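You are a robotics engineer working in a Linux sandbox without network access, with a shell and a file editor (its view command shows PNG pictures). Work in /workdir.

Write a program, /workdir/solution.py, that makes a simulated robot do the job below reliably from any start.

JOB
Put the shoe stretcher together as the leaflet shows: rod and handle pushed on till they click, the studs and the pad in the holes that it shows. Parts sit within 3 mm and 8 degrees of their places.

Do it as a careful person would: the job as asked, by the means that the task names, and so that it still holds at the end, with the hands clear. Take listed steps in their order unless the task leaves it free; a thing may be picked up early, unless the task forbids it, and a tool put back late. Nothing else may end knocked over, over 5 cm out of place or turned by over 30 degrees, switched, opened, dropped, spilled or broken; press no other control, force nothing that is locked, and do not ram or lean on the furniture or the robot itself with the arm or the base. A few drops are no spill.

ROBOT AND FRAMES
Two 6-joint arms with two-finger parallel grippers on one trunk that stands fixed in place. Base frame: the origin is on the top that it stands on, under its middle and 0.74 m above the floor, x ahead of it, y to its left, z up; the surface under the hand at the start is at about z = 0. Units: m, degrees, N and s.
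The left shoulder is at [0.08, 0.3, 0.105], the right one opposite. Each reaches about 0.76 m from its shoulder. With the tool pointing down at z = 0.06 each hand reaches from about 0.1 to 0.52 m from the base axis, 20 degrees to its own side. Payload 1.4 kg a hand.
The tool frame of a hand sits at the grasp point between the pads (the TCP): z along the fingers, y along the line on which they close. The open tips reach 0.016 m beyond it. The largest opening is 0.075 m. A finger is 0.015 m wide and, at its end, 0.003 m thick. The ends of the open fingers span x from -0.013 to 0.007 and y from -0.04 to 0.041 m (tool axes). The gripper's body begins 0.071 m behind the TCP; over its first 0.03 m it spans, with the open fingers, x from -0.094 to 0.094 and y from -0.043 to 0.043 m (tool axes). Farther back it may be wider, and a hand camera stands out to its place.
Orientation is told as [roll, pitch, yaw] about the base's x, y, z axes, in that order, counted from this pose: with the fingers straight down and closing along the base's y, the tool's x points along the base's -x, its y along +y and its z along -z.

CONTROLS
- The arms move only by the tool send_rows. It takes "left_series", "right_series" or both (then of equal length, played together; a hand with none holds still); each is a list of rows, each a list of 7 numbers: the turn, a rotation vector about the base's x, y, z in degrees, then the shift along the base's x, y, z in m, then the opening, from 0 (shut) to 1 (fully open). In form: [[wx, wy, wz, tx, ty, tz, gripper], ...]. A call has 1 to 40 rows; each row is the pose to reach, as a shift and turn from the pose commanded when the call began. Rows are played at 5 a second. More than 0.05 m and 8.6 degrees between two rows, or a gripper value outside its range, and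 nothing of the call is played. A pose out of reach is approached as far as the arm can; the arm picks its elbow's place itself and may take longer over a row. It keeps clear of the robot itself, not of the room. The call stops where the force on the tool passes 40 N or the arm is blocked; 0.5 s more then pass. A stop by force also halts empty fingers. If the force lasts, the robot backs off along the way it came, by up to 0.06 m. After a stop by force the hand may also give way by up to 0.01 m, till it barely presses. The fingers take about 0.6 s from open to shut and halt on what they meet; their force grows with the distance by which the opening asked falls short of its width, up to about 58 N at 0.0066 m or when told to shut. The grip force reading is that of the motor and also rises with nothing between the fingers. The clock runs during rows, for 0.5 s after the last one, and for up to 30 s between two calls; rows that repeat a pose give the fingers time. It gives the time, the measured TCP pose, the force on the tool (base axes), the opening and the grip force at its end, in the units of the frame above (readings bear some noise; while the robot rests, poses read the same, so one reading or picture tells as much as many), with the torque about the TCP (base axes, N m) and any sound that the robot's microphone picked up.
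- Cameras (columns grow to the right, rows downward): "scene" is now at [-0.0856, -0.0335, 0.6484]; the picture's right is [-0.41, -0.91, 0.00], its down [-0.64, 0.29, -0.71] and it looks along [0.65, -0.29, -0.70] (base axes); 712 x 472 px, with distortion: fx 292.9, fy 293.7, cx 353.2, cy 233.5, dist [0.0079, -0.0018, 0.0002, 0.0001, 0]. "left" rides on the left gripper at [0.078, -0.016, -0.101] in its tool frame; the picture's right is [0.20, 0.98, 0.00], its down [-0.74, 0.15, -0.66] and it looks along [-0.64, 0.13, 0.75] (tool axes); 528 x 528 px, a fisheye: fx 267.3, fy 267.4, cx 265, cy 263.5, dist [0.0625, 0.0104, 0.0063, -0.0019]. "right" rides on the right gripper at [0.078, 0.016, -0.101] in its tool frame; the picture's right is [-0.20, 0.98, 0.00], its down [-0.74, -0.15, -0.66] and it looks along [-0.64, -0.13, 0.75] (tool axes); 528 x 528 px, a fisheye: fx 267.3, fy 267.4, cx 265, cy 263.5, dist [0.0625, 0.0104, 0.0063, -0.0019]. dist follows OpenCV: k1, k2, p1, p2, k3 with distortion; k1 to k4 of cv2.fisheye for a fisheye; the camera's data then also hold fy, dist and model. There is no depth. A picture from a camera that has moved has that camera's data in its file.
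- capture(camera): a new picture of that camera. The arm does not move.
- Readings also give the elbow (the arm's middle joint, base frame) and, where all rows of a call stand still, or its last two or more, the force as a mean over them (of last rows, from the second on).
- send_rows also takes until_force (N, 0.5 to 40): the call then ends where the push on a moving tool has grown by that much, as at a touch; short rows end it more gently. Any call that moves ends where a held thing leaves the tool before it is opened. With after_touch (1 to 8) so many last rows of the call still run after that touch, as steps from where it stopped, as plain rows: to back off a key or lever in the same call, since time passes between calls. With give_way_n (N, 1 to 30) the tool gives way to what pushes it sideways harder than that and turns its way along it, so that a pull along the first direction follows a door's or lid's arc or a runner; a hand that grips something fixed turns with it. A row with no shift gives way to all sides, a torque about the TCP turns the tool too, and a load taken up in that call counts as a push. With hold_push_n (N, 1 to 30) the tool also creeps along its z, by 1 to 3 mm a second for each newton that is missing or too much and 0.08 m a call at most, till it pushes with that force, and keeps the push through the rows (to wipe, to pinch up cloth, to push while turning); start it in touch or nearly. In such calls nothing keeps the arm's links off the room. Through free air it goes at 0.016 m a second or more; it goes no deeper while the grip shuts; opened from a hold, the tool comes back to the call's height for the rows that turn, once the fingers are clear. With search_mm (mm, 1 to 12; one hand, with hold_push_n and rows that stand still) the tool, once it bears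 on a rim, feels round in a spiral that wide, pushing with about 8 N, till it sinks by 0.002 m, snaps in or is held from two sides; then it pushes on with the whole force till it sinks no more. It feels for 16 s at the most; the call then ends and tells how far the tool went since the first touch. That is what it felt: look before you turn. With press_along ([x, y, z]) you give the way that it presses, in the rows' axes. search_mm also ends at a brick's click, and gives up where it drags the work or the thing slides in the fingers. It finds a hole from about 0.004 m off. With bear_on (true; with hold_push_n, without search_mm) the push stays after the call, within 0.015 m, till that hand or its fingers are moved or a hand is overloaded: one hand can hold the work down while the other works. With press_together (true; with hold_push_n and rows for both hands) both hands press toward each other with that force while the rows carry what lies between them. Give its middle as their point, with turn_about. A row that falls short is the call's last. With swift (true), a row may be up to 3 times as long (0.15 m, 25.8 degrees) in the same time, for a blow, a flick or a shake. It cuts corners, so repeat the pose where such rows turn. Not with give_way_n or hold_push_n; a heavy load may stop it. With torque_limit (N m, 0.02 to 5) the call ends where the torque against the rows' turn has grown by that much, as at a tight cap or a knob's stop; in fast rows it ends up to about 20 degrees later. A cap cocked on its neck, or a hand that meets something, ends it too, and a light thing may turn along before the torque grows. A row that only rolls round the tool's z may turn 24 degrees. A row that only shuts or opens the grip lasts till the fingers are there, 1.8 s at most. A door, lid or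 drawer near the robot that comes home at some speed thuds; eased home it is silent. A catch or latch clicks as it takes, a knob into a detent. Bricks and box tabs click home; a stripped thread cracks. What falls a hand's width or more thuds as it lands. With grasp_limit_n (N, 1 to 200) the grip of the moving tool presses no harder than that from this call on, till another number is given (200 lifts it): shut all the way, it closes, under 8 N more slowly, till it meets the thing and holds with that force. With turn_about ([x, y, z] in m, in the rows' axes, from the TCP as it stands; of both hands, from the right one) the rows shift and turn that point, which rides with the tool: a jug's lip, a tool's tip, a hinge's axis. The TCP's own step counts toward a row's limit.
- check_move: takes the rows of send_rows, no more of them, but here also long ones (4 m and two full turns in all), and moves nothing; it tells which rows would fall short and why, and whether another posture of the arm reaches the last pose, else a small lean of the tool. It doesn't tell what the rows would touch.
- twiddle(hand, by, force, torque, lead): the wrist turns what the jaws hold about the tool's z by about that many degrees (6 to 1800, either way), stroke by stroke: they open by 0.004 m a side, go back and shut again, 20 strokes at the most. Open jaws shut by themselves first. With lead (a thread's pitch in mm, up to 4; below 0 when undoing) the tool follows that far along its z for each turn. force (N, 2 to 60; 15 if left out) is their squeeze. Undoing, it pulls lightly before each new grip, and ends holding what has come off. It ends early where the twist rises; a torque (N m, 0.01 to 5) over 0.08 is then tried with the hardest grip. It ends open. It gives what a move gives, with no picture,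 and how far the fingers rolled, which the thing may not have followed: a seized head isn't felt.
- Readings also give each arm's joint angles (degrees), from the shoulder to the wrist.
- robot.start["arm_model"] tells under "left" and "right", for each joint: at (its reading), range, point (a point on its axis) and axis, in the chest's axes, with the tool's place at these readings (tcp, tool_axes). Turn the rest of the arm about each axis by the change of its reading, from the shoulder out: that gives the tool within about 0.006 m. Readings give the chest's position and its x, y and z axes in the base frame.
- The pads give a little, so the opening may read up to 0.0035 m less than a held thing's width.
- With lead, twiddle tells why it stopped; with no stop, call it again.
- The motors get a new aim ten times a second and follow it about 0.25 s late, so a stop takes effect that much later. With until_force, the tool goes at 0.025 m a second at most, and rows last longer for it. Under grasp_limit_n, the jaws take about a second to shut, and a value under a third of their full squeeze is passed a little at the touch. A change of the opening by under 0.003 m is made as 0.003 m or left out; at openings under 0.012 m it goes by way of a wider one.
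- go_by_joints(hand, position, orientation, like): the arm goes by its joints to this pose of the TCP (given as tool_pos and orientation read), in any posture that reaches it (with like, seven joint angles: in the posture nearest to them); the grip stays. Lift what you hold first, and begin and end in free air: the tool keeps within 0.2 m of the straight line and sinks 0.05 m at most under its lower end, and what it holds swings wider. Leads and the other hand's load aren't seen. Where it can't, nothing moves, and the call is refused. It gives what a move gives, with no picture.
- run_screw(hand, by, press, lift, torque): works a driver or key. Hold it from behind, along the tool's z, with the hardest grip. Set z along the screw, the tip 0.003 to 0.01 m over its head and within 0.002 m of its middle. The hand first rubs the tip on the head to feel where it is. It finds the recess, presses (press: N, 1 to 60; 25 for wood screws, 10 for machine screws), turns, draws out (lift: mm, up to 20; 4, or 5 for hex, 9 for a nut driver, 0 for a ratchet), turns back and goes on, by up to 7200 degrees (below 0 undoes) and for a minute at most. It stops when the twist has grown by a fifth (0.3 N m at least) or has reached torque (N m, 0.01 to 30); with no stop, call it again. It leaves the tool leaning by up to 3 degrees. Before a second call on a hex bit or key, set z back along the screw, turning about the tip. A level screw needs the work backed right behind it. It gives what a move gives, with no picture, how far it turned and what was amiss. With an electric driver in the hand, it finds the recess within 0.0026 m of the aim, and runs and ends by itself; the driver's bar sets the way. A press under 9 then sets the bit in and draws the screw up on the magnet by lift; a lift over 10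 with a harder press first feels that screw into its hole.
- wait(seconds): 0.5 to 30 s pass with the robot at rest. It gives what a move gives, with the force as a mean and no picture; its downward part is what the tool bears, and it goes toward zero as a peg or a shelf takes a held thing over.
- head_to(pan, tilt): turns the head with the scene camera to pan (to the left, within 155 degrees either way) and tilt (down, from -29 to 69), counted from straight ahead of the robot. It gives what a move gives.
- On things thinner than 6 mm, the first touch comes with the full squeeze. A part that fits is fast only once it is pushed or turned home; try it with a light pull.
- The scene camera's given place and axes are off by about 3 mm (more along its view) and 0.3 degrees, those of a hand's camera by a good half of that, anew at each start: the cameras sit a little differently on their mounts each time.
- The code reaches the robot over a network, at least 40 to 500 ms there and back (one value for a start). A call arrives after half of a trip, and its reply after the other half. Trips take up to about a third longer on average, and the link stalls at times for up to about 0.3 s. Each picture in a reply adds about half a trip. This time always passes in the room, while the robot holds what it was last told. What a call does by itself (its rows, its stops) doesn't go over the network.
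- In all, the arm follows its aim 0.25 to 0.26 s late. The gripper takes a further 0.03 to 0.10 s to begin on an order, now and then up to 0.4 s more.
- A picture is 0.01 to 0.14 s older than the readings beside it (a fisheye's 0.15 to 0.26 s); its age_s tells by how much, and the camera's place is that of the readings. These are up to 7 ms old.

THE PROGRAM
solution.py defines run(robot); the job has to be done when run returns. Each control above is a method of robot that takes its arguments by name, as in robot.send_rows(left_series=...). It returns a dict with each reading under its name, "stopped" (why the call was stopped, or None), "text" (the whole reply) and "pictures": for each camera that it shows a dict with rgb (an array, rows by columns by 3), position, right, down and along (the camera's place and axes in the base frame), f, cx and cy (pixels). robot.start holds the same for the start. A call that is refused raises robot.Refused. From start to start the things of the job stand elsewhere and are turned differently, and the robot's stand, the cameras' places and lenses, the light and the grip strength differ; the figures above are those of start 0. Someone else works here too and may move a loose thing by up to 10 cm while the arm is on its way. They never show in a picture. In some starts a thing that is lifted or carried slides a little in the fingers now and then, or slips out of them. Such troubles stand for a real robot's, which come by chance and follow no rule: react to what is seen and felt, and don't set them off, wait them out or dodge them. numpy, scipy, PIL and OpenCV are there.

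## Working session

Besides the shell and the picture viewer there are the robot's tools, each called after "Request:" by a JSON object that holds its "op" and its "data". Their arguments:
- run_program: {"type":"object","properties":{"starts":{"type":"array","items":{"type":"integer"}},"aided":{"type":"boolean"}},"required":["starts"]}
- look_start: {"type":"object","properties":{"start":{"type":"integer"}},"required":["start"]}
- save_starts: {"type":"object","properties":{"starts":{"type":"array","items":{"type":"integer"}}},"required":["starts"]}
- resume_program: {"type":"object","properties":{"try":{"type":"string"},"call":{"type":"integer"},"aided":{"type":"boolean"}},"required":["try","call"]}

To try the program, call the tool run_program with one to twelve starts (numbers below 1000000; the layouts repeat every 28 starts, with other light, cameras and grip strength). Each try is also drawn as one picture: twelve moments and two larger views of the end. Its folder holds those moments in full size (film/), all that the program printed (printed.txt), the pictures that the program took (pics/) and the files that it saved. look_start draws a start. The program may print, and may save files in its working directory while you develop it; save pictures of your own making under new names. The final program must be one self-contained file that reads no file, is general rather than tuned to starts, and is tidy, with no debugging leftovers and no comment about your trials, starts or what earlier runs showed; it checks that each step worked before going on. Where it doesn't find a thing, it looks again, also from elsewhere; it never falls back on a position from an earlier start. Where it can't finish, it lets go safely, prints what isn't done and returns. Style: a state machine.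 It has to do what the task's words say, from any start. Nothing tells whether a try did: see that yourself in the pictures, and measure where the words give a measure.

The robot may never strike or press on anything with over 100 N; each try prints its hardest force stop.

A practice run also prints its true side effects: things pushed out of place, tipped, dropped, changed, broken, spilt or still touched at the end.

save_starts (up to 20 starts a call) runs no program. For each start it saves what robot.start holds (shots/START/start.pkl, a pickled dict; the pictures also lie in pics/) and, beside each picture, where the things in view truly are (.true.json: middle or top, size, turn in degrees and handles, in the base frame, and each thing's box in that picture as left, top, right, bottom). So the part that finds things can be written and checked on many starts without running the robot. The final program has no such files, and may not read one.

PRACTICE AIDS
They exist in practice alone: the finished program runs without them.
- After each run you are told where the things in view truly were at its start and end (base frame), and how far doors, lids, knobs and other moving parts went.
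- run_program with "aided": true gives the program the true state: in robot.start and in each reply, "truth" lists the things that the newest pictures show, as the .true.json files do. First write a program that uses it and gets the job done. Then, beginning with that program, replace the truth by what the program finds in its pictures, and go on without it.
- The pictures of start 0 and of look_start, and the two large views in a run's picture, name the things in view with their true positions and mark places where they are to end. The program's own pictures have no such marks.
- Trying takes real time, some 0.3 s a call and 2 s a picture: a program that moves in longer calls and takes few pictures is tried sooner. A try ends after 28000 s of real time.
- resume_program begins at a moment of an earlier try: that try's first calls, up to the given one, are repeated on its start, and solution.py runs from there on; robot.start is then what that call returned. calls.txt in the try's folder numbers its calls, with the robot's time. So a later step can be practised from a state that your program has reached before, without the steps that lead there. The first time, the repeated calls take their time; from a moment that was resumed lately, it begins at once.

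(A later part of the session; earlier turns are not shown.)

View /workdir/runs/049_start343888/film.png

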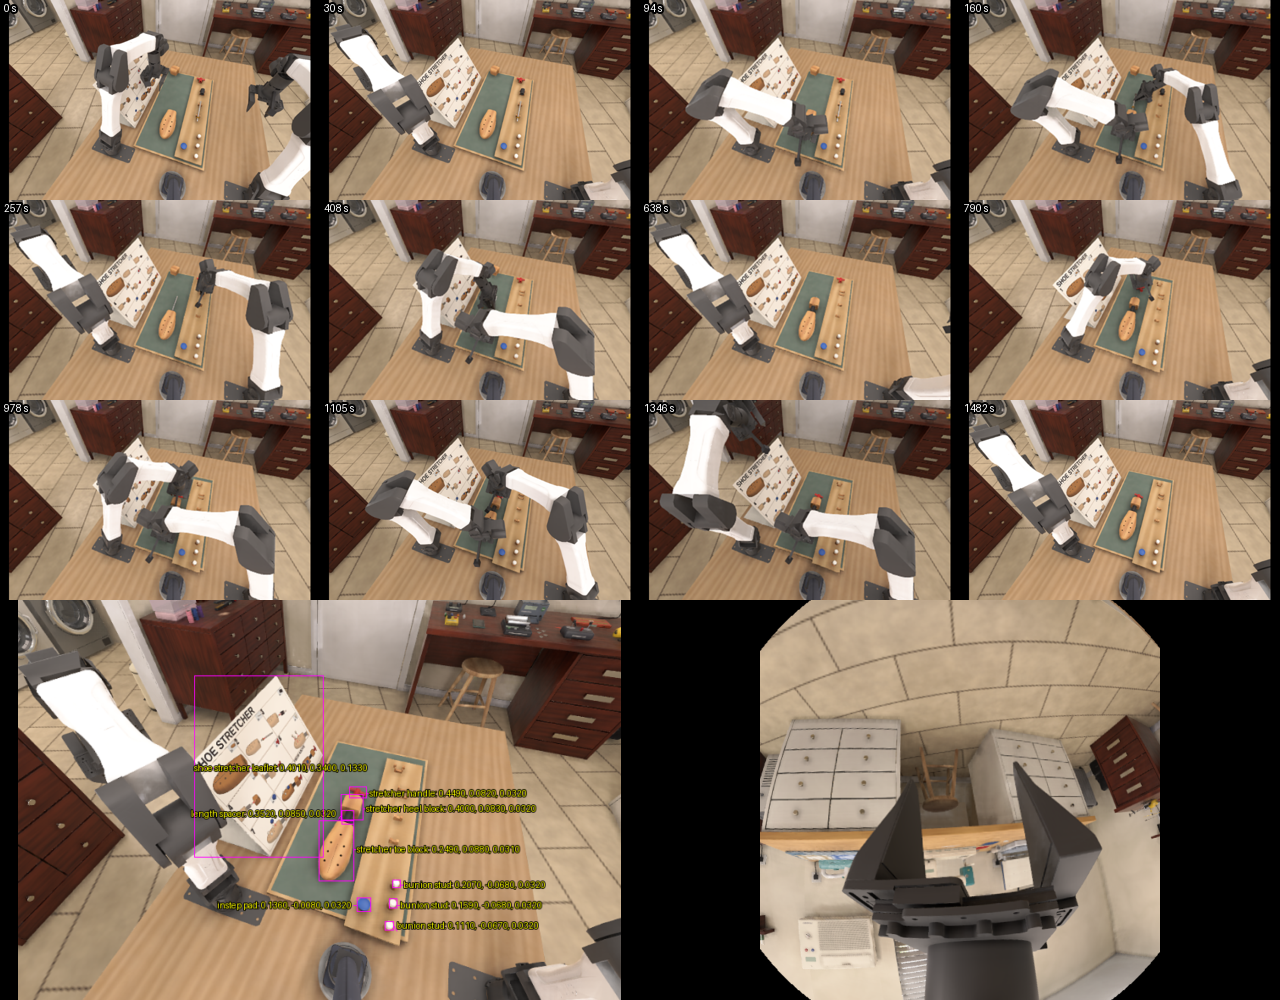

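```bash
cd /workdir && cat src/f_job.py
```

```text
# ---------------------------------------------------------------- the job

PARKED = {"left": np.array([60, -15, 95, 75, 0, 0]) * DEG, "right": np.array([-60, -15, 95, 75, 0, 0]) * DEG}
LOOKOUTS = [(0.24, 0.06), (0.08, 0.06), (0.15, -0.1), (-0.1, -0.1), (-0.2, 0.08), (0.15, -0.22), (-0.1, -0.22)]
BEFORE_MOUTH, FORK_PLAY = 6 * MM, 6 * MM
# Where a mouth is felt for, beside where it is seen, and the ways of feeling: (depth, aside, aside).
TRIES = np.array([(0, 0), (0, 0), (0, 1.5), (0, -1.5), (1.5, 0), (-1.5, 0), (0, 3), (0, -3)]) * MM
STRAIGHT_ON = np.array([(-BEFORE_MOUTH, 0, 0), (12 * MM, 0, 0)])
ROUND_AND_ON = np.array([(3 + 4 * t, 4.5 * t * math.cos(15 * t), 4.5 * t * math.sin(15 * t)) for t in np.linspace(0, 1, 21)]
                        + [(8, 0, 0), (20, 0, 0)]) * MM
HOME, NEARLY_HOME = 2.5 * MM, 7 * MM  # the handle pushes the spacer and the heel block the rest of their way
DELIVERED = 0.85  # the share of a push that is left once arms and parts have given way
MOST_SETBACKS, MOST_STEPS = 10, 500
FAR, TOO_FAR = 0.63, 0.665  # from both arms' feet: a part that is hard to take, and one that can't be taken


class State(enum.Enum):
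    """Each state is named after the method of Job that does its work and gives the next state."""

    SURVEY = "survey"
    CHOOSE = "choose"
    FIND = "find"
    PLAN = "plan"
    DRAW_BOARD = "draw_board"
    DRAW_RACK = "draw_rack"
    MAKE_ROOM = "make_room"
    TAKE = "take"
    PUT_DOWN = "put_down"
    LINE_UP = "line_up"
    ENGAGE = "engage"
    SEAT = "seat"
    LET_GO = "let_go"
    CHECK = "check"
    RECOVER = "recover"
    INSPECT = "inspect"
    RETURN_BOARD = "return_board"
    FINISH = "finish"
    GIVE_UP = "give_up"
    DONE = "done"


class Job:
    """name: the part in work. leg: its present carry. holder: the hand that backs the toe block.

    home: the parts that are on. crowded: those that the arms have no room to work at together.
    drawn: how far the board has been drawn toward the robot.
    """

    def __init__(self, robot):
        self.rig = Rig(robot)
        self.world, self.eyes = self.rig.world, Eyes(self.rig)
        self.home, self.clicked, self.crowded = set(), set(), set()
        self.name = self.leg = self.holder = self.fork = self.problem = None
        self.misses, self.drawn = 0, 0.0
        self.setbacks, self.failed = collections.Counter(), collections.defaultdict(list)

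    def run(self):
        state = State.SURVEY
        for count in itertools.count():
            if state is State.DONE:
                return
            state = self.step(State.GIVE_UP if count == MOST_STEPS else state)

    def step(self, state):
        try:
            return getattr(self, state.value)()
        except (Trouble, ValueError) as trouble:
            self.problem = trouble
            self.setbacks[self.name] += 1
            return State.RECOVER if self.setbacks[self.name] < MOST_SETBACKS else State.GIVE_UP

    # -- what the states share

    def look(self, side, *needed, fresh=()):
        self.eyes.look(side, fresh)
        for name in needed:
            if name in self.eyes.lost:
                raise Trouble(f"the {name} is not where it was")

    def seat_pose(self, name):
        return self.world.pose("toe") @ PARTS[name].seat

    def off_seat(self, name):
        """Where a part's mouth is, as seen from its seat: x is how far it has yet to go."""
        return carry(inverse(self.seat_pose(name)), self.world.pose(name)[:3, 3])

    def is_engaged(self, name):
        off, askew = self.off_seat(name), angle_between(self.world.pose(name)[:3, 0], self.seat_pose(name)[:3, 0])
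        return -0.01 < off[0] < PARTS[name].entry - 6 * MM and np.linalg.norm(off[1:]) < 8 * MM and askew < 20 * DEG

    def held(self):
        """The hand that has the part in work with its grip as it is now, or None."""
        if self.leg is None or self.world.root(self.name) is None:
            return None
        side, grip = self.leg.side, self.leg.grip
        mounts = grip.mounts and self.name not in self.eyes.lost
        mounts &= not PARTS[self.name].on_rod or self.setbacks[self.name] % 4 != 3
        return side, Grip(0, self.world.relative(side, self.name), grip.point, grip.width, mounts, grip.excess)

    def distance(self, name):
        """How far a part is from the nearer arm's foot."""
        middle = carry(self.world.pose(name), SHAPES[name][0].centre)
        return min(np.linalg.norm((middle - SHOULDER[side])[:2]) for side in SIDES)

    def goal(self, distance, aside=(0, 0)):
        """The hand's pose that holds the part a distance before its seat."""
        pose = self.seat_pose(self.name) @ shift(distance, *aside) @ self.leg.goal
        return pose @ inverse(self.world.relative(self.name, self.leg.side))

    def approach(self, side, target, tool, tolerance):
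        """Brings the open hand to the pose `tool` in a thing's frame, looking at the thing on the way."""
        rig, world = self.rig, self.world
        planned = world.pose(target) @ tool
        rig.travel(side, rig.joints_for(side, backed_off(planned, HOVER), backed_off(planned, 0.045)))
        self.look(side, target)
        if not self.eyes.total(self.eyes.matches, target).confirms():
            self.eyes.lost.add(target)
        for distance in (0.035, 0.018, 0, 0, 0, 0, 0):
            goal = world.pose(target) @ tool
            if target in self.eyes.lost or np.linalg.norm(goal[:3, 3] - planned[:3, 3]) > 0.02:
                raise Trouble(f"the {target} is not where it was")
            if (np.abs(carry(inverse(goal), world.pose(side)[:3, 3])) < tolerance).all():
                return
            rig.settle(side, backed_off(goal, distance), 1.0 if distance else 0.7)
            self.look(side)
        if np.linalg.norm(carry(inverse(goal), world.pose(side)[:3, 3])) > 4 * MM:
            raise Trouble(f"the {side} hand doesn't get to the {target}")

    def view(self, point, shunned=()):
        """Looks at a point with the hand that can do so best; tells whether one can."""
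        plans = [(*plan_view(self.world, side, point, shunned), side) for side in SIDES
                 if side != self.holder and not self.world.load(side)]
        _, joints, side = min(plans, key=lambda plan: plan[0], default=(math.inf, None, None))
        if joints is not None:
            self.rig.travel(side, joints)
            self.look(side)
        return joints is not None

    def withdraw(self, side, opening, distance=0.04):
        self.rig.set_opening(side, opening)
        self.rig.move(side, backed_off(self.world.pose(side), distance))

    def hold_toe(self, side, fork):
        """Stands a hand's fingers before the toe block's nose, unless they stand there already."""
        rig, world = self.rig, self.world
        if self.holder == side and np.linalg.norm(carry(inverse(self.fork), world.relative(side, "toe")[:3, 3])) < 0.02:
            return
        self.leave_toe()
        rig.set_opening(side, MAX_OPENING)
        self.approach(side, "toe", fork, 2.5 * MM)
        self.holder, self.fork = side, fork
        rig.set_opening(side, FORK_OPENING)
        self.nudge_toe(0)
        self.look(side, "toe")

    def nudge_toe(self, distance):
        """Brings the fork up to the nose and pushes the toe block on by a distance."""
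        self.rig.glide(self.holder, self.world.pose("toe") @ shift(FORK_PLAY + distance, 0, 0) @ self.fork)
        self.world.bodies["toe"].local = self.world.bodies["toe"].local @ shift(distance, 0, 0)
        self.world.loosen("toe", 2 * SLID)

    def leave_toe(self):
        side, self.holder = self.holder, None
        if side:
            self.rig.relax([side])
            self.rig.set_opening(side, MAX_OPENING)
            self.rig.move(side, raised(backed_off(self.world.pose(side), 0.05), 0.02))
            self.world.loosen("toe", SLID)

    def park(self, side):
        if side == self.holder:
            self.leave_toe()
        if np.abs(self.world.joints[side] - PARKED[side]).max() > 8 * DEG:
            self.rig.travel(side, PARKED[side])

    def has_room_to_take(self):
        """Whether the part can be taken while the other hand stands at the toe block."""
        world, side, other = self.world, self.leg.side, OTHER[self.leg.side]
        tool, fork = world.pose(self.name) @ self.leg.grip.tool, world.joints_for(other, world.pose("toe") @ self.leg.fork)
        return self.name not in self.crowded and all(
            arms_gap({side: world.joints_for(side, backed_off(tool, way)), other: fork}) > BERTH for way in (0, HOVER))

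    def holder_lean(self, push):
        return {self.holder: holding_lean(self.world, self.holder, self.world.joints[self.holder], push)}

    def brace(self):
        """Has the fork press on the mat."""
        if self.leg.fork is not None and not self.rig.lean[self.holder].any():
            self.rig.exert(self.holder_lean(0))

    def look_at_work(self, touching=False):
        """Looks at the held part before its seat; a touch moves things and bends the arm."""
        world, side = self.world, self.leg.side
        world.loosen("toe", spread([0, 0, 0.4], [1.5, 0.5, 0]) * (1 if touching else 0.4))
        if touching:
            world.loosen("board", spread([0, 0, 0.03], [0.2, 0.2, 0]))
            world.loosen(self.name, spread(0.3, 0.1))
            world.loosen_arm(side, 0.5)
        self.look(side, self.name, "toe", fresh=[self.name] * touching)

    def look_from_aside(self):
        """A hand's own camera hardly tells how far off its load is, but that of the holding hand does."""
        prior, lost = self.world.snapshot(), set(self.eyes.lost)
        self.world.loosen(self.name, SLIPPED)
        self.eyes.look(self.leg.side, fresh=[self.name])
        self.world.loosen_arm(self.holder, 0.5)
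        self.eyes.look(self.holder)
        if not self.eyes.matches[self.name].confirms():
            self.world.restore(prior)
            self.eyes.lost = lost

    def has_slipped(self):
        """Whether the hand is so far off its planned place on the part that it has to be planned anew."""
        tool, planned = self.world.relative(self.leg.side, self.name), self.leg.grip.tool
        corners = [(0, 0, 0), HAND_CAMERA[self.leg.side][:3, 3]]
        return (np.linalg.norm(carry(tool, corners) - carry(planned, corners), axis=1) > [4 * MM, 7 * MM]).any()

    def has_clicked(self):
        if self.rig.clicks:
            self.clicked.add(self.name)
        return PARTS[self.name].clicks and self.name in self.clicked

    def push(self, side, part):
        """Pushes the part home, ever harder until it clicks, with the other hand against the toe block."""
        rig, world = self.rig, self.world
        seat = self.seat_pose(self.name)
        lean = lean_for(world, side, world.joints[side], -seat[:3, 0], seat[:3, 3])
        with contextlib.suppress(Trouble):  # a stop only ends the push; what it did is seen afterwards
            for force in np.arange(6, part.push / DELIVERED, 2) if part.clicks else [part.push]:
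                leans = {side: force * lean, **(self.holder_lean(force) if part.on_rod else {})}
                lags = {arm: rig.aim[arm] + rig.bias[arm] + leans[arm] - world.joints[arm] for arm in leans}
                if self.has_clicked() or not all(bearable(world.joints[arm], lag) for arm, lag in lags.items()):
                    break
                rig.exert(leans)
        rig.relax([side])  # first, or the fork's aim would rise into this arm's
        rig.relax()

    def back_out(self):
        """Draws the held part straight back if it is at or past its mouth."""
        side, off, entry = self.leg.side, self.off_seat(self.name), PARTS[self.name].entry
        if -0.01 < off[0] < entry + 0.01 and np.linalg.norm(off[1:]) < 0.015:
            way = self.seat_pose(self.name)[:3, 0] * (entry + 0.012 - off[0])
            self.rig.glide(side, shift(way) @ self.world.pose(side), step=4 * MM)

    def bring_near(self):
        """Has the held part a little way before the place where it goes on."""
        side, entry = self.leg.side, PARTS[self.name].entry
        self.back_out()
        if np.linalg.norm(self.off_seat(self.name) - (entry + 0.012) * EX) > 0.02:
            tools = [raised(self.goal(entry + way * MM), height * MM) for way, height in ((15, 15), (14, 10), (12, 6))]
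            self.rig.travel(side, self.rig.joints_for(side, *tools))
            self.look(side, self.name, "toe")

    def lose(self, name):
        """Tells the model that a part has fallen somewhere."""
        self.world.attach(name, "board")
        self.world.loosen(name, LYING)
        self.eyes.lost.add(name)
        self.eyes.tumbled.add(name)
        self.home.discard(name)
        self.clicked.discard(name)

    def set_down_here(self):
        """The last resort for a held part: lowers it on to whatever is below and lets it go."""
        rig, world, name, side = self.rig, self.world, self.name, self.leg.side
        self.back_out()
        corners = np.vstack([carry(world.pose(name), solid.corners) for solid in SHAPES[name]])
        floor = floor_under(world, corners.mean(0))[2]
        with contextlib.suppress(Trouble):
            rig.glide(side, raised(world.pose(side), floor - corners[:, 2].min()), step=4 * MM)
        rig.set_opening(side, self.leg.grip.opening(0.018))
        self.lose(name)
        rig.move(side, backed_off(world.pose(side), 0.04))

    def slide_board(self, distance):
        """Squeezes the board between both hands and slides it along its length, pushing no harder than it takes."""
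        rig, world = self.rig, self.world
        self.leave_toe()
        poses = plan_squeeze(world, distance)
        if poses is None:
            raise Trouble("there is no room to take hold of the board")

        def beside(side, gap, height):
            return world.pose("board") @ shift(0, math.copysign(gap, poses[side][1, 3]), height) @ poses[side]

        for side in SIDES:
            rig.set_opening(side, 0)
            rig.travel(side, rig.joints_for(side, beside(side, 6 * MM, 0.04)))
            for height in (0.012, 0):
                self.look(side)
                rig.settle(side, beside(side, 4 * MM, height))
        first, tools = world.pose("board"), {side: beside(side, 0, 0) for side in SIDES}
        drawn, push, gone = self.drawn, 0, 0
        with contextlib.suppress(Trouble):  # a stop only ends the slide; how far it got is seen afterwards
            for _ in range(45):
                aim = shift(first[:3, 0] * (gone + np.clip(distance - gone, -0.008, 0.008)))
                aims = {side: rig.joints_for(side, aim @ tools[side]) for side in SIDES}
                leans = {side: lean_for(world, side, aims[side], squeezing_force(first, side, SQUEEZE, push),
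                                        carry(aim @ tools[side], TIP_LENGTH * EZ)) for side in SIDES}
                share = min(1, (MOST_LEAN - 2 * DEG) / np.abs([*leans.values()]).max())
                rig.exert({side: share * lean for side, lean in leans.items()}, aims)
< truncated lines 304-359 >
..."].parent == "rack" and self.distance("handle") > FAR - 0.01:
            if self.world.relative("rack", "board")[0, 3] > -RACK_WAY / 2:
                return State.DRAW_RACK
        return State.PLAN if to_do else State.INSPECT

    def draw_board(self):
        """Brings the board within reach."""
        self.slide_board(-room_to_draw(self.world))
        return State.CHOOSE

    def draw_rack(self):
        """Brings the handle within reach: the fingertips draw the rack a little nearer by its empty cradle."""
        rig, world = self.rig, self.world
        for side in SIDES:
            self.park(side)
        hook = plan_hook(world)
        if hook is None:
            raise Trouble("there is no room to take hold of the rack")
        side, tool = hook
        rig.set_opening(side, 0)
        rig.travel(side, rig.joints_for(side, raised(world.pose("rack") @ tool, HOVER)))
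        for height in (0.02, 0):
            self.look(side)
            rig.settle(side, raised(world.pose("rack") @ tool, height))
        start, axis = world.pose("rack") @ tool, world.pose("rack")[:3, 0]
        for way in HOOK_PLAY + RACK_WAY + np.arange(0, 0.06, 0.005):
            rig.glide(side, shift(-way * axis) @ start, step=2.5 * MM)
            gone = (start - world.pose(side))[:3, 3] @ axis - HOOK_PLAY
            if gone > RACK_WAY - 4 * MM:
                break
        world.bodies["rack"].local = world.bodies["rack"].local @ shift(-gone, 0, 0)
        world.loosen("rack", 3 * SLID)
        free = shift(HOOK_PLAY * axis) @ world.pose(side)
        rig.move(side, free, raised(free, HOVER))
        rig.set_opening(side, MAX_OPENING)
        self.look(side)
        self.view(world.pose("handle")[:3, 3])
        if world.relative("rack", "board")[0, 3] > -RACK_WAY / 2:
            raise Trouble("the rack doesn't slide")
        return State.CHOOSE

    def find(self):
        """Looks for a lost thing: where the scene camera suggests, where it was, then all round."""
        world, eyes = self.world, self.eyes
        name = next(name for name in ("toe", "heel", self.name) if name in eyes.lost)
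        places = [floor_under(world, world.pose(name)[:3, 3])] if world.is_known(name) else []
        eyes.look("scene")
        hints = eyes.patches(name, 2)
        places = [place for _, place in hints[:1]] + places + [place for _, place in hints[1:]]
        shunned = []
        if name == "toe" or self.held():
            self.leave_toe()
        for place in places + [carry(world.pose("board"), [*spot, 0]) for spot in LOOKOUTS] + places:
            if self.view(place, shunned):
                if name not in eyes.lost or eyes.search(name):
                    return State.CHOOSE
                shunned.append(world.camera_pose(eyes.picture)[:3, 3])
                if len(shunned) > 2:
                    eyes.tumbled.add(name)
        for side in SIDES:
            self.park(side)
        raise Trouble(f"the {name} is nowhere to be seen")

    def plan(self):
        world, name, held = self.world, self.name, self.held()
        engaged = self.is_engaged(name) and not held
        planner = Planner(world, name, engaged, held, self.failed[name])
        leg = planner.first_leg() or (held and planner.last_leg())
        if leg is None:
            if held:
                self.set_down_here()
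            elif self.distance(name) > FAR - 0.04 and not self.drawn and room_to_draw(world) > 0.02:
                return State.DRAW_BOARD
            self.eyes.lost.add(name)
            raise Trouble(f"the {name} is out of reach")
        self.leg, body = leg, world.bodies[name]
        if engaged:
            world.attach(name, "toe")
            body.local = PARTS[name].seat @ shift(self.off_seat(name)[0], 0, 0) @ leg.goal
        else:
            body.local = body.local @ leg.twin
        return State.MAKE_ROOM

    def make_room(self):
        """Has the other hand back the toe block if the part goes on the rod, else keep away."""
        side, other = self.leg.side, OTHER[self.leg.side]
        backs = self.leg.fork is not None and (self.held() or self.is_engaged(self.name) or self.has_room_to_take())
        if not backs or self.holder != other:
            self.park(other)
            if backs and self.held():
                self.bring_near()
            elif backs or self.holder:
                self.park(side)
        if backs:
            self.hold_toe(other, self.leg.fork)
        return State.TAKE if not self.held() else State.LINE_UP if self.leg.mounts else State.PUT_DOWN

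    def take(self):
        rig, world, name, side, grip = self.rig, self.world, self.name, self.leg.side, self.leg.grip
        engaged = self.is_engaged(name)
        rig.set_opening(side, grip.opening(0.018))
        self.approach(side, name, grip.tool, np.array([1.8, 1.8, 1.3]) * MM)
        rig.set_opening(side, 0)
        if not -3.5 * MM < world.opening[side] - grip.width < grip.excess + 1 * MM:
            raise Trouble(f"the fingers did not close on the {name}")
        rig.width[side] = grip.width
        world.attach(name, side)
        world.loosen(name, spread([4, 0.7, 4], [0.4, 2, 0.4]) * (2.5 if grip.excess else 1))
        if not grip.excess:
            world.constrain(name, side, lambda pose: np.array([carry(pose, grip.point)[1] / (0.2 * MM),
                                                               *pose[[0, 2], :3] @ grip.tool[:3, 1] / (0.5 * DEG)]))
        self.misses = rig.clicks = 0
        if engaged:
            return State.SEAT
        lifts = [raised(world.pose(side), height) for height in (0.03, 0.02)]
        lifts = [tool for tool in lifts if joint_room(world.joints_for(side, tool)).min() > JOINT_MARGIN]
        rig.move(side, lifts[0] if lifts else raised(backed_off(world.pose(side), 0.01), 0.01), step=0.008)
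        world.loosen("rack", SLID)
        world.loosen(name, spread(0.5, 0.2))
        self.look(side, name, fresh=[name])
        return State.MAKE_ROOM if self.leg.mounts else State.PLAN

    def put_down(self):
        """Sets the part on the mat, to take it anew."""
        rig, world, name, side = self.rig, self.world, self.name, self.leg.side

        def goal(height):
            return raised(world.pose("board") @ self.leg.goal @ inverse(world.relative(name, side)), height)

        self.back_out()
        rig.travel(side, rig.joints_for(side, goal(LIFT), goal(0.015)))
        self.look(side)
        if not self.has_slipped():
            rig.settle(side, goal(6 * MM))
            self.look(side)
        if self.has_slipped():
            return State.PLAN
        rig.glide(side, goal(-1.5 * MM))
        rig.set_opening(side, self.leg.grip.opening(0.018))
        world.place(name, "board", shift(*(world.relative(name, "board") - self.leg.goal)[:2, 3], 0) @ self.leg.goal, LYING)
        rig.move(side, backed_off(world.pose(side), HOVER))
        self.look(side)
        return State.CHOOSE

    def line_up(self):
        """Brings the part's mouth before the place where it goes on, by sight."""
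        rig, name, side, part = self.rig, self.name, self.leg.side, PARTS[self.name]
        aside = TRIES[self.misses] + [0, part.above]
        self.bring_near()
        rig.settle(side, self.goal(part.entry + 0.012, aside))
        if self.misses % 3 == 1 and self.leg.fork is not None:
            self.look_from_aside()
        self.brace()
        self.look_at_work()
        if self.is_engaged(name):
            raise Trouble(f"the {name} doesn't come off again")
        for tolerance in np.array([0.8, 1.0, 1.3, 2, 3]) * MM:
            if self.has_slipped():
                return State.PLAN
            rig.settle(side, self.goal(part.entry + BEFORE_MOUTH, aside))
            self.look_at_work()
            if np.linalg.norm(self.off_seat(name)[1:] - aside) < tolerance:
                return State.ENGAGE
        raise Trouble(f"something keeps the {name} from being lined up")

    def engage(self):
        """Feels for the mouth: the part gets some millimetres on only where it fits."""
        rig, name, side, part = self.rig, self.name, self.leg.side, PARTS[self.name]
        for way in (STRAIGHT_ON, ROUND_AND_ON):
            rig.glide(side, *[self.goal(part.entry - point[0], TRIES[self.misses] + point[1:]) for point in way], step=2 * MM)
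            self.look_at_work(touching=True)
            if self.is_engaged(name):
                self.world.loosen(name, spread(0, np.linalg.norm(self.off_seat(name)[1:]) / MM / 2))
                self.world.constrain(name, "toe", lambda pose: carry(inverse(part.seat), pose[:3, 3])[1:] / (1 * MM))
                return State.SEAT
        self.misses = (self.misses + 1) % len(TRIES)
        if not self.misses:
            raise Trouble(f"the {name} doesn't go on")
        return State.LINE_UP

    def seat(self):
        """Slides the part along to its seat and pushes it home."""
        rig, name, side, part = self.rig, self.name, self.leg.side, PARTS[self.name]
        left = self.off_seat(name)[0]
        self.brace()
        for distance in np.linspace(left, 0, 1 + math.ceil(max(left - 3 * MM, 0) / 0.045))[1:]:
            rig.glide(side, self.goal(distance), step=2.5 * MM)
            self.look_at_work(touching=True)
            if self.off_seat(name)[0] > distance + 0.02:
                return State.LINE_UP
        self.push(side, part)
        self.look_at_work(touching=True)
        return State.LET_GO

    def let_go(self):
        world, name, part = self.world, self.name, PARTS[self.name]
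        self.rig.relax()
        left = 0 if self.has_clicked() else max(self.off_seat(name)[0], 0)
        play = np.abs(part.seat[:3, 0]) * (0 if self.has_clicked() else 3) + 0.2
        world.place(name, "toe", part.seat @ shift(left, 0, 0) @ self.leg.goal, spread([2, 0.2, 0.2], play))
        self.withdraw(self.leg.side, self.leg.grip.opening(0.008))
        world.loosen("toe", SLID)
        if name == "handle" and self.holder:
            self.nudge_toe(4 * MM)  # the heel block lags on the mat, which closes the gaps on the rod
        return State.CHECK

    def check(self):
        """A part that clicks is home once it has clicked, any other if it is seen at its seat."""
        name, part = self.name, PARTS[self.name]
        self.look(self.leg.side)
        if not self.has_clicked():
            if "toe" in self.eyes.lost:
                raise Trouble("the toe block is not where it was")
            if self.eyes.matches[name].refutes():
                self.lose(name)
                raise Trouble(f"the {name} is not on its seat")
            if part.clicks or self.off_seat(name)[0] > (NEARLY_HOME if part.on_rod else HOME):
                raise Trouble(f"the {name} has not gone home")
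        self.home.add(name)
        return State.CHOOSE

    def recover(self):
        """After a setback: goes on with a part that is still held, else gets the hands clear."""
        rig, world, name = self.rig, self.world, self.name
        if self.leg and (self.held() or self.setbacks[name] > 1 or not self.eyes.lost & {name, "toe"}):
            self.failed[name].append((self.leg.side, self.leg.grip))
        if rig.dropper():
            rig.width[rig.dropper()] = 0.0
            self.lose(name)
        rig.relax()
        empty = [side for side in SIDES if not world.load(side)]
        for side in empty:
            if side != self.holder:
                if rig.asked_opening[side] == 0:
                    rig.set_opening(side, min(world.opening[side] + 0.016, MAX_OPENING))
                if Obstacles(world, side).gap(world.joints[side], world.opening[side], 0.01) < 0.01:
                    with contextlib.suppress(Trouble):
                        rig.move(side, backed_off(world.pose(side), 0.03))
        if self.held() and np.linalg.norm(self.off_seat(name)) < PARTS[name].entry + 0.02:
            with contextlib.suppress(Trouble):
                self.look_at_work(touching=True)
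            if self.has_clicked():
                return State.LET_GO
            if self.is_engaged(name) and "toe" not in self.eyes.lost:
                return State.SEAT if self.setbacks[name] % 2 and name not in self.eyes.lost else State.LET_GO
        if isinstance(self.problem, Crowding):
            self.crowded.add(name)
            for side in 2 * empty:  # one hand may have to go before the other can
                with contextlib.suppress(Trouble):
                    self.park(side)
        return State.CHOOSE if name else State.SURVEY

    def inspect(self):
        """Looks once more at the parts that no click holds; one that has left its hole is taken up again."""
        world, loose = self.world, {name for name, part in PARTS.items() if not part.on_rod}
        for name in loose:
            world.loosen(name, spread(0, 2 * EZ))
        seen, missed, shunned = set(), collections.Counter(), []
        for _ in range(4):
            if seen != loose and self.view(carry(world.pose("toe"), [-0.08, 0, 0]), shunned):
                shunned.append(world.camera_pose(self.eyes.picture)[:3, 3])
                seen |= {name for name in loose if self.eyes.matches[name].confirms()}
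                missed.update(name for name in loose if self.eyes.matches[name].refutes())
        for name in loose - seen:
            if missed[name] > 1:
                self.lose(name)
        self.home -= {name for name in seen if self.off_seat(name)[0] > HOME}
        if len(self.home) < len(PARTS):
            raise Trouble("a part has left its seat")
        return State.RETURN_BOARD

    def return_board(self):
        """Slides the board back to where it was."""
        if abs(self.drawn) > 0.02:
            self.slide_board(self.drawn)
        return State.FINISH

    def finish(self):
        for side in SIDES:
            self.park(side)
        print("The shoe stretcher is put together.")
        return State.DONE

    def give_up(self):
        """Sets down what is held, puts the board back and clears the hands, as far as that goes."""
        def set_down():
            self.rig.relax()
            if self.held() and self.is_engaged(self.name):
                self.let_go()
            elif self.held():
                self.leg = Planner(self.world, self.name, held=self.held()).last_leg() or self.leg
                if not self.leg.mounts:
                    self.put_down()

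        def let_go_anyway():
            if self.held():
                self.set_down_here()

        if self.name:
            for action in (set_down, let_go_anyway, self.return_board, *[functools.partial(self.park, side) for side in SIDES]):
                with contextlib.suppress(Trouble, ValueError):
                    action()
        missing = [name for name in PARTS if name not in self.home] or ["clearing up"]
        print(f"Not done: {', '.join(missing)} ({self.problem}).")
        return State.DONE


def run(robot):
    Job(robot).run()
```

```bash
cd /workdir && cat dev/m.py; cat dev/L.sh; cat dev/S.sh; cat dev/CONF_std.py; sed -n 300,362p src/f_job.py; ls runs/049_start343888/pics | grep png | tail -n 75 | tr '\n' ' '
```

```text
import sys,glob,cv2,numpy as np
sys.path.insert(0,'/workdir/dev')
from common import mont,lab
from common import rundir
run=rundir(sys.argv[1])
ids=[int(a) for a in sys.argv[2:]]
n=1 if len(ids)==1 else 2 if len(ids)<=4 else 3 if len(ids)<=9 else 4
size={1:1056,2:800,3:560,4:420}[n]
ims=[]
for i in ids:
    im=cv2.imread(run+'/o%03d.jpg'%i);k=size/im.shape[1]
    ims.append(lab(cv2.resize(im,None,fx=k,fy=k,interpolation=cv2.INTER_AREA),i))
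mont(ims,n,'/workdir/v/a.png')
#!/bin/bash
# L.sh run start [from to]: short log
f=$(printf "/workdir/runs/%03d_start%s/printed.txt" $1 $2)
sed -e 's/ bias\[.*//' -e 's/toe err\[[^]]*\]//' -e 's/ toe@.*//' $f | cut -c1-170 | sed -n "${3:-1},${4:-\$}p"
#!/bin/bash
# S.sh run: troubles and outcome of each start
for d in $(printf "/workdir/runs/%03d_start*" $1); do echo "== $(basename $d)"; grep -nE 'TROUBLE|!!|followed|BADlook|search|Not done|put together|DEV STOP|Error|Traceback' $d/printed.txt | grep -v 'heard: snap$' | sed -e 's/ bias\[.*//' -e 's/toe err\[[^]]*\]//' -e 's/ toe@.*//' | cut -c1-${2:-130} | head -${3:-14}; grep -E '^[A-Z_]+ ' $d/printed.txt | awk '$1=="ENGAGE"{e[$2]++} $1=="PUT_DOWN"{p[$2]++} {last=$0} END{for(k in e) if(e[k]>1) printf "%s engages %d; ",k,e[k]; for(k in p) printf "%s staged %d; ",k,p[k]; print last}'; done
CONF.update(seconds=3200,setbacks=7,misses=7)
                leans = {side: lean_for(world, side, aims[side], squeezing_force(first, side, SQUEEZE, push),
                                        carry(aim @ tools[side], TIP_LENGTH * EZ)) for side in SIDES}
                share = min(1, (MOST_LEAN - 2 * DEG) / np.abs([*leans.values()]).max())
                rig.exert({side: share * lean for side, lean in leans.items()}, aims)
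                step = np.mean([(world.pose(side) - tools[side])[:3, 3] @ first[:3, 0] for side in SIDES]) - gone
                world.bodies["board"].local = world.pose("board") @ shift(step, 0, 0)
                world.loosen("board", spread([0, 0, 0.1], [1, 1, 0]) * abs(step) / (2 * MM))
                gone, self.drawn = gone + step, drawn - gone - step
                push = np.clip(push + math.copysign(1.5, distance) * (abs(step) < 4 * MM), -0.7 * SQUEEZE, 0.7 * SQUEEZE)
                if (distance - gone) * np.sign(distance) < 4 * MM:
                    break
        rig.exert({side: np.zeros(6) for side in SIDES}, {side: world.joints[side] for side in SIDES})
        for side in SIDES:
            world.loosen_arm(side, 0.3)
            rig.move(side, raised(world.pose(side), 0.05))
            rig.set_opening(side, MAX_OPENING)
        for camera in ("scene", *SIDES):
            self.eyes.look(camera)
        self.drawn = drawn - carry(inverse(first), world.pose("board")[:3, 3])[0]
        if abs(drawn - self.drawn - distance) > 0.02:
            raise Trouble("the board doesn't slide")

    # -- the states

    def survey(self):
        """Finds the board with what is on it and learns how each hand's camera truly looks."""
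        rig, world, eyes = self.rig, self.world, self.eyes
        pans = [-40, 0, 40, -80, 80]
        while not eyes.locate_board():
            if not pans:
                for side in SIDES:  # a hand may hide it
                    rig.move(side, raised(world.pose(side), 0.04))
                raise Trouble("the board is nowhere to be seen")
            rig.call("head_to", pan=pans.pop(0), tilt=50)
        eyes.lost.add("heel")
        eyes.look("scene")
        eyes.locate_leaflet()
        for side in reversed(SIDES):
            joints = plan_view(world, side, carry(world.pose("toe"), [-0.06, 0, 0]))[1]
            if joints is not None:
                rig.travel(side, joints)
                self.look(side)
                eyes.locate_leaflet()
            self.park(side)
        eyes.look("scene")
        eyes.locate_leaflet()
        self.name = next(iter(PARTS))
        return State.CHOOSE

    def choose(self):
        """Takes up the first step of the leaflet that isn't done."""
        if self.held():
            return State.FIND if "toe" in self.eyes.lost else State.PLAN
        to_do = [name for name in PARTS if name not in self.home]
        self.name, self.leg = to_do[0] if to_do else "toe", None
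        if self.eyes.lost & {"toe", "heel", self.name}:
            return State.FIND
        if any(self.distance(name) > TOO_FAR for name in to_do) and room_to_draw(self.world) > 0.02:
            return State.DRAW_BOARD
        if self.name == "handle" and self.world.bodies["handle"].parent == "rack" and self.distance("handle") > FAR - 0.01:
            if self.world.relative("rack", "board")[0, 3] > -RACK_WAY / 2:
                return State.DRAW_RACK
        return State.PLAN if to_do else State.INSPECT
347_left.png 349_left.png 351_left.png 353_left.png 356_left.png 358_left.png 360_left.png 363_left.png 365_left.png 371_right.png 373_right.png 375_right.png 377_right.png 380_right.png 383_left.png 385_left.png 387_left.png 390_left.png 392_left.png 395_left.png 409_left.png 414_left.png 417_left.png 419_left.png 421_left.png 423_left.png 439_left.png 444_left.png 458_left.png 460_left.png 462_left.png 464_left.png 467_left.png 471_right.png 472_scene.png 475_right.png 479_right.png 480_scene.png 482_right.png 485_right.png 486_scene.png 488_right.png 499_right.png 501_right.png 503_right.png 506_right.png 509_right.png 513_left.png 514_scene.png 516_left.png 527_left.png 529_left.png 531_left.png 533_left.png 537_left.png 541_right.png 542_scene.png 544_right.png 554_right.png 556_right.png 558_right.png 560_right.png 563_right.png 568_left.png 569_scene.png 571_left.png 583_left.png 585_left.png 587_left.png 589_left.png 592_left.png 597_right.png 598_scene.png 601_right.png 604_right.png 
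```

```bash
cd /workdir && cat src/e_plan.py
```

```text
# ---------------------------------------------------------------- planning

HOVER = 0.06  # the hand comes straight along its fingers from this far off
LIFT = 0.025
SHORT = 4 * MM  # the fingers need room beside a stud until it is this near its seat
FORK_OPENING = 0.056
LEAST_GAP = 0.5 * MM
CAMERA_ROOM = 0.012  # a part that slips in the fingers takes the camera far off its planned way
LEAST_BERTH, BERTH = 0.006, 0.025  # the robot lets its arms' aims come so near to each other; and a comfortable gap
REGRIP_COST = 3.0
SQUEEZE = 24
RACK_WAY, HOOK_PLAY = 0.03, 8 * MM
HAND_CORNERS = box((0.09, -0.09), (-0.03, 0.03), (-0.07,))
STAGES = [(0.13, 0.03), (0.13, 0.1), (0.19, 0.02), (0.19, 0.07), (0.25, 0.05), (0.19, 0.115), (0.07, 0.11), (0.0, 0.11)]


def backed_off(tool, distance):
    return tool @ shift(0, 0, -distance)


def raised(tool, height):
    return shift(0, 0, height) @ tool


def awkwardness(world, side, tools):
    """The cost of tool poses: for a leaning hand, joints near their limits and a stretched elbow."""
    room = joint_room(world.rough_joints(side, tools))
    cost = (np.maximum(1 - room / (12 * DEG), 0) ** 2).sum(-1) + 2 * np.maximum(1 - room[..., 2] / (45 * DEG), 0)
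    cost += (np.arccos(np.clip(-tools[..., 2, 2], -1, 1)) / (55 * DEG)) ** 2 + (tools[..., 2, 1] / 0.5) ** 2
    lowest = tools[..., 2, 3] + (tools[..., 2, :3] @ HAND_CORNERS.T).min(-1)
    return np.where((room.min(-1) > JOINT_MARGIN) & (lowest > -0.01), cost, np.inf)


def tightness(obstacles, tools, opening, room=4 * MM):
    """The cost of the least gaps that the hand, and above all its camera, leave in any of the poses."""
    gap = room
    for tool in tools:
        q = obstacles.world.joints_for(obstacles.side, tool)
        gap = obstacles.gap(q, opening, gap) if is_sound(obstacles.side, q) else 0
        if gap < LEAST_GAP:
            return math.inf
    cameras = [(CAMERA_BLOCK, tool @ HAND_CAMERA[obstacles.side]) for tool in tools]
    return 0.5 * (1 - gap / room) + 1.5 * (1 - obstacles.solids_gap(cameras, CAMERA_ROOM) / CAMERA_ROOM)


def cheapest(costs, extra_cost):
    """The (cost, index) that is least once extra_cost(index), which is slow and never below 0, is added."""
    best = (math.inf, None)
    for index in np.argsort(costs):
        if costs[index] >= best[0]:
            break
        best = min(best, (costs[index] + extra_cost(index), index), key=lambda entry: entry[0])
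    return best


def likeness(grip, other):
    """1 for grips from the same direction, fading to 0 for others."""
    return math.exp(-(np.linalg.norm(turn_between(grip.tool, other.tool)) / (20 * DEG)) ** 2)


def blocks(world, but=()):
    """The placed solids of the toe and heel blocks, which are tall enough to hide a part."""
    return [entry for entry in world.placed_solids() if entry[0] in ("toe", "heel") and entry[0] not in but]


def holding_lean(world, side, q, push):
    """The fork's lean against a push. The mat's friction takes most of it, which keeps the arms' aims apart."""
    force = 0.35 * push * world.pose("toe")[:3, 0] - np.clip(6 + 0.7 * push, 10, 25) * EZ
    return lean_for(world, side, q, force, carry(world.hand_at(side, q), TIP_LENGTH * EZ))


def plan_fork(world, side):
    """The tool's pose in the toe block's frame at which the fingers stand like a fork before its nose."""
    toe, obstacles = world.pose("toe"), Obstacles(world, side, (*world.load(side), OTHER[side], OTHER[side] + " arm"))
    options = list(itertools.product(np.arange(-65, 66, 5) * DEG, (0, 1)))
    forks = np.array([shift(-0.139, 0, TIP_HALF_WIDTH * math.sin(abs(pitch)) - 0.020) @ turn(pitch * EY) @ FINGERS_DOWN
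                      @ turn(flip * math.pi * EZ) @ shift(0, 0, -TIP_LENGTH) for pitch, flip in options])
    tools = np.stack([toe @ forks, backed_off(toe @ forks, HOVER)], axis=1)
    costs = awkwardness(world, side, tools).max(1) + [((pitch + 45 * DEG) / (22 * DEG)) ** 2 + flip for pitch, flip in options]

    def extra_cost(index):
        q = world.joints_for(side, tools[index, 0])
        return tightness(obstacles, tools[index], MAX_OPENING) + 3 * (not bearable(q, holding_lean(world, side, q, 30)))

    index = cheapest(costs, extra_cost)[1]
    return None if index is None else forks[index]


def plan_view(world, side, point, shunned=()):
    """(cost, joint angles) for a good look at a point, from elsewhere than the `shunned` camera places."""
    outward = heading(point - SHOULDER[side])
    options = list(itertools.product(np.arange(-60, 61, 20) * DEG, np.arange(0, 61, 15) * DEG, (0.12, 0.17, 0.24, 0.32)))
    tools = np.array([backed_off(shift(point) @ turn((outward + yaw) * EZ) @ turn(-pitch * EY) @ FINGERS_DOWN, distance)
                      for yaw, pitch, distance in options])
    eyes = (tools @ world.hand_camera(side))[:, :3, 3]
    costs = awkwardness(world, side, tools) + [0.3 * yaw ** 2 + 8 * distance for yaw, _, distance in options]
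    costs += 3 * np.maximum(0.4 - (eyes - point)[:, 2] / np.linalg.norm(eyes - point, axis=1), 0)
    for place in shunned:
        costs += 3 * (np.linalg.norm(eyes - place, axis=1) < 0.08)
    obstacles = Obstacles(world, side, berth=2)
    blinds = [entry for entry in world.placed_solids() if entry[0] in ("leaflet", OTHER[side], OTHER[side] + " arm")]
    looked_at = [name for name, solid, pose in blocks(world) if solid.clearance(carry(inverse(pose), point)) < 5 * MM]
    beside = blocks(world, looked_at)

    def extra_cost(index):
        q = world.joints_for(side, tools[index])
        free = is_sound(side, q) and obstacles.gap(q, MAX_OPENING, 0.035) >= 0.035
        if not free or world.hidden(point[None], eyes[index], blinds)[0]:
            return math.inf
        return 2.5 * world.hidden(point[None], eyes[index], beside)[0]

    cost, index = cheapest(costs, extra_cost)
    return cost, None if index is None else world.joints_for(side, tools[index])


def room_to_draw(world):
    """How far the board can be slid along its length toward the robot."""
    obstacles = Obstacles(world, "left", [*world.family("board"), "right", "right arm"])
    board = [(SHAPES["board"][1], raised(world.pose("board"), 4 * MM) @ shift(-way, 0, 0)) for way in np.arange(0, 0.1, 0.005)]
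    free = list(itertools.takewhile(lambda entry: obstacles.solids_gap([entry], 3 * MM) >= 3 * MM, board))
    return 0.005 * max(len(free) - 1, 0)


def plan_hook(world):
    """(side, tool pose in the rack's frame) that has a hand's shut fingers just behind the rod's nearer cradle."""
    rack, obstacles = world.pose("rack"), {side: Obstacles(world, side) for side in SIDES}
    options = [(side, shift(-0.043 + HOOK_PLAY + TIP_HALF_WIDTH, -0.0093, 0.013) @ turn(pitch * EY) @ FINGERS_DOWN
                @ shift(0, 0, -TIP_LENGTH)) for side in SIDES for pitch in np.arange(-10, 21, 10) * DEG]
    tools = [rack @ np.array([tool, shift(-RACK_WAY - HOOK_PLAY, 0, HOVER) @ tool]) for _, tool in options]
    costs = np.array([awkwardness(world, side, ends).max() for (side, _), ends in zip(options, tools)])
    index = cheapest(costs, lambda index: tightness(obstacles[options[index][0]], tools[index], 0))[1]
    return None if index is None else options[index]


def squeezing_force(board, side, squeeze, push):
    return push * board[:3, 0] + squeeze * board[:3, 1] * (1 if side == "right" else -1)


def plan_squeeze(world, distance):
    """For each hand the pose, in the board's frame, at which its shut fingers touch the board's long edge."""
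    board, ways = world.pose("board"), (0, distance / 2, distance)
    options = list(itertools.product(np.arange(-0.26, 0.1, 0.02), np.arange(-40, 41, 10) * DEG))
    poses = {side: np.array([shift(x, sign * (BOARD_WIDTH / 2 + 4 * MM), TIP_HALF_WIDTH * math.sin(abs(pitch)) - 0.0075)
                             @ turn(pitch * EY) @ FINGERS_DOWN @ shift(0, 0, -TIP_LENGTH) for x, pitch in options])
             for side, sign in zip(SIDES, (1, -1))}
    tools = {side: np.stack([board @ shift(way, 0, 0) @ poses[side] for way in ways], axis=1) for side in SIDES}
    costs = sum(awkwardness(world, side, tools[side]).max(1) for side in SIDES) + [3 * abs(x) for x, _ in options]
    obstacles = {side: Obstacles(world, side, ["board", OTHER[side], OTHER[side] + " arm"]) for side in SIDES}

    def extra_cost(index):
        cost = 0
        for side in SIDES:
            ends = tools[side][index]
            cost += tightness(obstacles[side], [raised(tool, height) for tool in ends for height in (0.004, HOVER)], 0)
            for tool in ends:
                q, force = world.joints_for(side, tool), squeezing_force(board, side, SQUEEZE, 10 * np.sign(distance))
                cost += 2 * (not bearable(q, lean_for(world, side, q, force, carry(tool, TIP_LENGTH * EZ))))
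        return cost

    index = cheapest(costs, extra_cost)[1]
    return None if index is None else {side: poses[side][index] for side in SIDES}


class Leg:
    """One carry of a part: the hand, the grip, the twin that is gripped, and where the part goes.

    goal: its pose on the mat in the board's frame or, if it `mounts`, its twin at the seat.
    fork: where the other hand has to stand meanwhile, or None.
    """

    def __init__(self, side, grip, twin, goal, mounts, fork):
        self.side, self.grip, self.twin, self.goal, self.mounts, self.fork = side, grip, twin, goal, mounts, fork


class Table:
    """The costs of holding a part in each of some poses, by each hand and grip.

    They begin as lower bounds; the slow check for room is made only where it matters.
    """

    def __init__(self, world, poses, holds, sweep, extra_cost):
        self.poses, self.holds, self.sweep, self.extra_cost = np.array(poses), holds, sweep, extra_cost
        grips = np.array([grip.tool for _, grip in holds])
        self.costs = np.full((len(poses), len(holds)), np.inf)
        self.checked = np.zeros(self.costs.shape, bool)
        for side in SIDES:
            own = np.array([hand == side for hand, _ in holds])
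            for row, pose in zip(self.costs, self.poses):
                row[own] = np.max([awkwardness(world, side, tools) for tools in sweep(pose @ grips[own])], axis=0)

    def check(self, place, hold):
        """Makes a cost exact; tells whether it was so already."""
        if self.checked[place, hold]:
            return True
        side, grip = self.holds[hold]
        self.costs[place, hold] += self.extra_cost(side, grip, self.sweep(self.poses[place] @ grip.tool))
        self.checked[place, hold] = True
        return False


class Planner:
    """Finds the cheapest way of a part to its seat, with stops on the mat to take it anew if need be.

    held: the (side, grip) that has the part already. failed: the (side, grip) that are to be avoided.
    """

    def __init__(self, world, name, engaged=False, held=None, failed=()):
        self.world, self.name, self.part = world, name, PARTS[name]
        self.forks = {side: plan_fork(world, OTHER[side]) if self.part.on_rod else None for side in SIDES}
        self.obstacles = {side: Obstacles(world, side, (name, OTHER[side], OTHER[side] + " arm"), self.holder_solids(side))
                          for side in SIDES}
        self.seat, self.blinds = world.pose("toe") @ self.part.seat, blocks(world, [name])
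        self.holds = list(itertools.product(SIDES, self.part.grips)) + [held] * (held is not None)
        self.efforts = np.array([grip.cost + sum(likeness(grip, other) for hand, other in failed if hand == side)
                                 for side, grip in self.holds])
        self.mount = Table(world, [self.seat @ twin for twin in self.part.twins], self.holds, self.mount_sweep, self.mount_cost)
        self.mount.costs[:, [not grip.mounts or (self.part.on_rod and self.forks[side] is None)
                             for side, grip in self.holds]] = np.inf
        self.pick = self.mount if engaged else self.top_table([world.pose(name) @ twin for twin in self.part.twins], True)
        if held:
            self.pick.costs[:], self.pick.checked[:] = np.inf, True
            self.pick.costs[0, -1] = 0
        self.stage = None

    def holder_solids(self, side):
        if self.forks[side] is None:
            return []
        tool = self.world.pose("toe") @ self.forks[side]
        chain = self.world.true_chain(OTHER[side], self.world.joints_for(OTHER[side], tool))
        return [(solid, tool @ pose) for solid, pose in hand_solids(OTHER[side], FORK_OPENING)] + arm_solids(chain)

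    def top_table(self, poses, given=False):
        """Where the part's pose or the grip is given and can't be chosen, the fingertips may have to touch the mat."""
        def extra_cost(side, grip, tools):
            cost = tightness(self.obstacles[side], tools, grip.opening(0.016))
            if math.isinf(cost) and (given or grip not in self.part.grips):
                height = 3 * MM if given else 6 * MM
                cost = 2 + tightness(self.obstacles[side], [raised(tool, height) for tool in tools], grip.opening(0.016))
            return cost if math.isinf(cost) else cost + self.blindness(side, grip, tools)

        return Table(self.world, poses, self.holds, lambda tool: [tool, raised(tool, LIFT), backed_off(tool, HOVER)], extra_cost)

    def blindness(self, side, grip, tools):
        """The cost of a block that hides the part from the hand's camera; the hand grips it in the first pose."""
        points = carry(tools[0] @ inverse(grip.tool), np.vstack([solid.corners for solid in SHAPES[self.name]]))
        share = max(self.world.hidden(points, (tool @ HAND_CAMERA[side])[:3, 3], self.blinds).mean() for tool in tools)
        return 12 * max(share - 0.2, 0)

    def mount_sweep(self, tool):
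        axis = self.seat[:3, 0]
        return [shift(axis * SHORT * (not self.part.on_rod)) @ tool, shift(axis * (self.part.entry + 0.012)) @ tool,
                backed_off(tool, 0.04)]

    def mount_cost(self, side, grip, tools):
        """Besides room, a mount needs reach to spare and a posture in which most of the part's push can be given."""
        world, other = self.world, OTHER[side]
        cost = tightness(self.obstacles[side], tools, grip.opening(0.008))
        if math.isinf(cost):
            return cost
        postures = [world.joints_for(side, tool) for tool in tools]
        q, lean = postures[0], lean_for(world, side, postures[0], -self.seat[:3, 0], self.seat[:3, 3])
        fork = world.joints_for(other, world.pose("toe") @ self.forks[side]) if self.part.on_rod else None

        def can_push(share):
            force = share * self.part.push
            if not (self.part.clicks and bearable(q, force * lean)):
                return bearable(q, force * lean)
            return arms_gap({side: q + force * lean, other: fork + holding_lean(world, other, fork, force)}) > LEAST_BERTH

        share = max(itertools.takewhile(can_push, (0.25, 0.5, 0.7, 0.8, 0.9, 1)), default=0)
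        cost += 8 * (1 - share)
        cost += 1.5 * (not is_sound(side, world.joints_for(side, raised(shift(0.01 * self.seat[:3, 0]) @ tools[1], 0.015))))
        if self.part.on_rod:
            cost += 3 * max(BERTH - min(arms_gap({side: q, other: fork}) for q in postures), 0) / 0.01
        return cost if share > 0.5 else math.inf

    def stages(self, rests):
        """The Table of the poses on the mat in which the part has room."""
        poses = [self.world.pose("board") @ shift(*place, 0) @ turn(yaw * DEG * EZ) @ rest
                 for place in STAGES for yaw in range(0, 360, 15) for rest in rests]
        gaps = [self.obstacles["left"].solids_gap(part_solids(self.name, raised(pose, 7 * MM)), 6 * MM) for pose in poses]
        return self.top_table([pose for pose, gap in zip(poses, gaps) if gap >= 6 * MM])

    def chain(self, stops):
        """The cheapest way with so many stops, by the present costs: (cost, [(table, place, hold), ...])."""
        onward = [self.mount.costs.min(0) + self.efforts]
        for _ in range(stops):
            resting = (self.stage.costs + onward[-1]).min(1, keepdims=True) + REGRIP_COST
            onward.append((self.stage.costs + resting).min(0) + self.efforts)
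        totals = self.pick.costs + onward.pop()
        place, hold = np.unravel_index(totals.argmin(), totals.shape)
        entries = [(self.pick, place, hold)]
        while onward:
            leaving = self.stage.costs + onward.pop()
            place = (self.stage.costs[:, hold] + leaving.min(1)).argmin()
            entries += [(self.stage, place, hold), (self.stage, place, leaving[place].argmin())]
            hold = entries[-1][2]
        return totals.min(), entries + [(self.mount, self.mount.costs[:, hold].argmin(), hold)]

    def first_leg(self):
        """The first Leg of the cheapest way, or None."""
        self.cost, self.entries = math.inf, None
        for stops in range(1 if self.pick is self.mount else 4):
            if self.cost < (stops + 0.5) * REGRIP_COST:
                break
            if stops == 1:
                self.stage = self.stages(self.part.rests[:1 if is_usual(self.name, self.world.pose(self.name)) else None])
            while True:
                cost, entries = self.chain(stops)
                if cost >= self.cost:
                    break
                if all([table.check(place, hold) for table, place, hold in entries]):
                    self.cost, self.entries = cost, entries
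        if self.entries is None:
            return None
        (_, twin, hold), (table, place, _) = self.entries[:2]
        mounts = table is self.mount
        goal = self.part.twins[place] if mounts else inverse(self.world.pose("board")) @ table.poses[place]
        side, grip = self.holds[hold]
        return Leg(side, grip, self.part.twins[twin], goal, mounts, self.forks[side] if mounts else None)

    def last_leg(self):
        """The Leg that sets a held part down on the mat with the side up that is up now, or None."""
        table = self.stages([lying(self.name, shift(-self.world.pose(self.name)[:3, 3]) @ self.world.pose(self.name))])
        while np.isfinite(table.costs[:, -1].min()):
            place = table.costs[:, -1].argmin()
            if table.check(place, -1):
                return Leg(*self.holds[-1], np.eye(4), inverse(self.world.pose("board")) @ table.poses[place], False, None)
        return None
```

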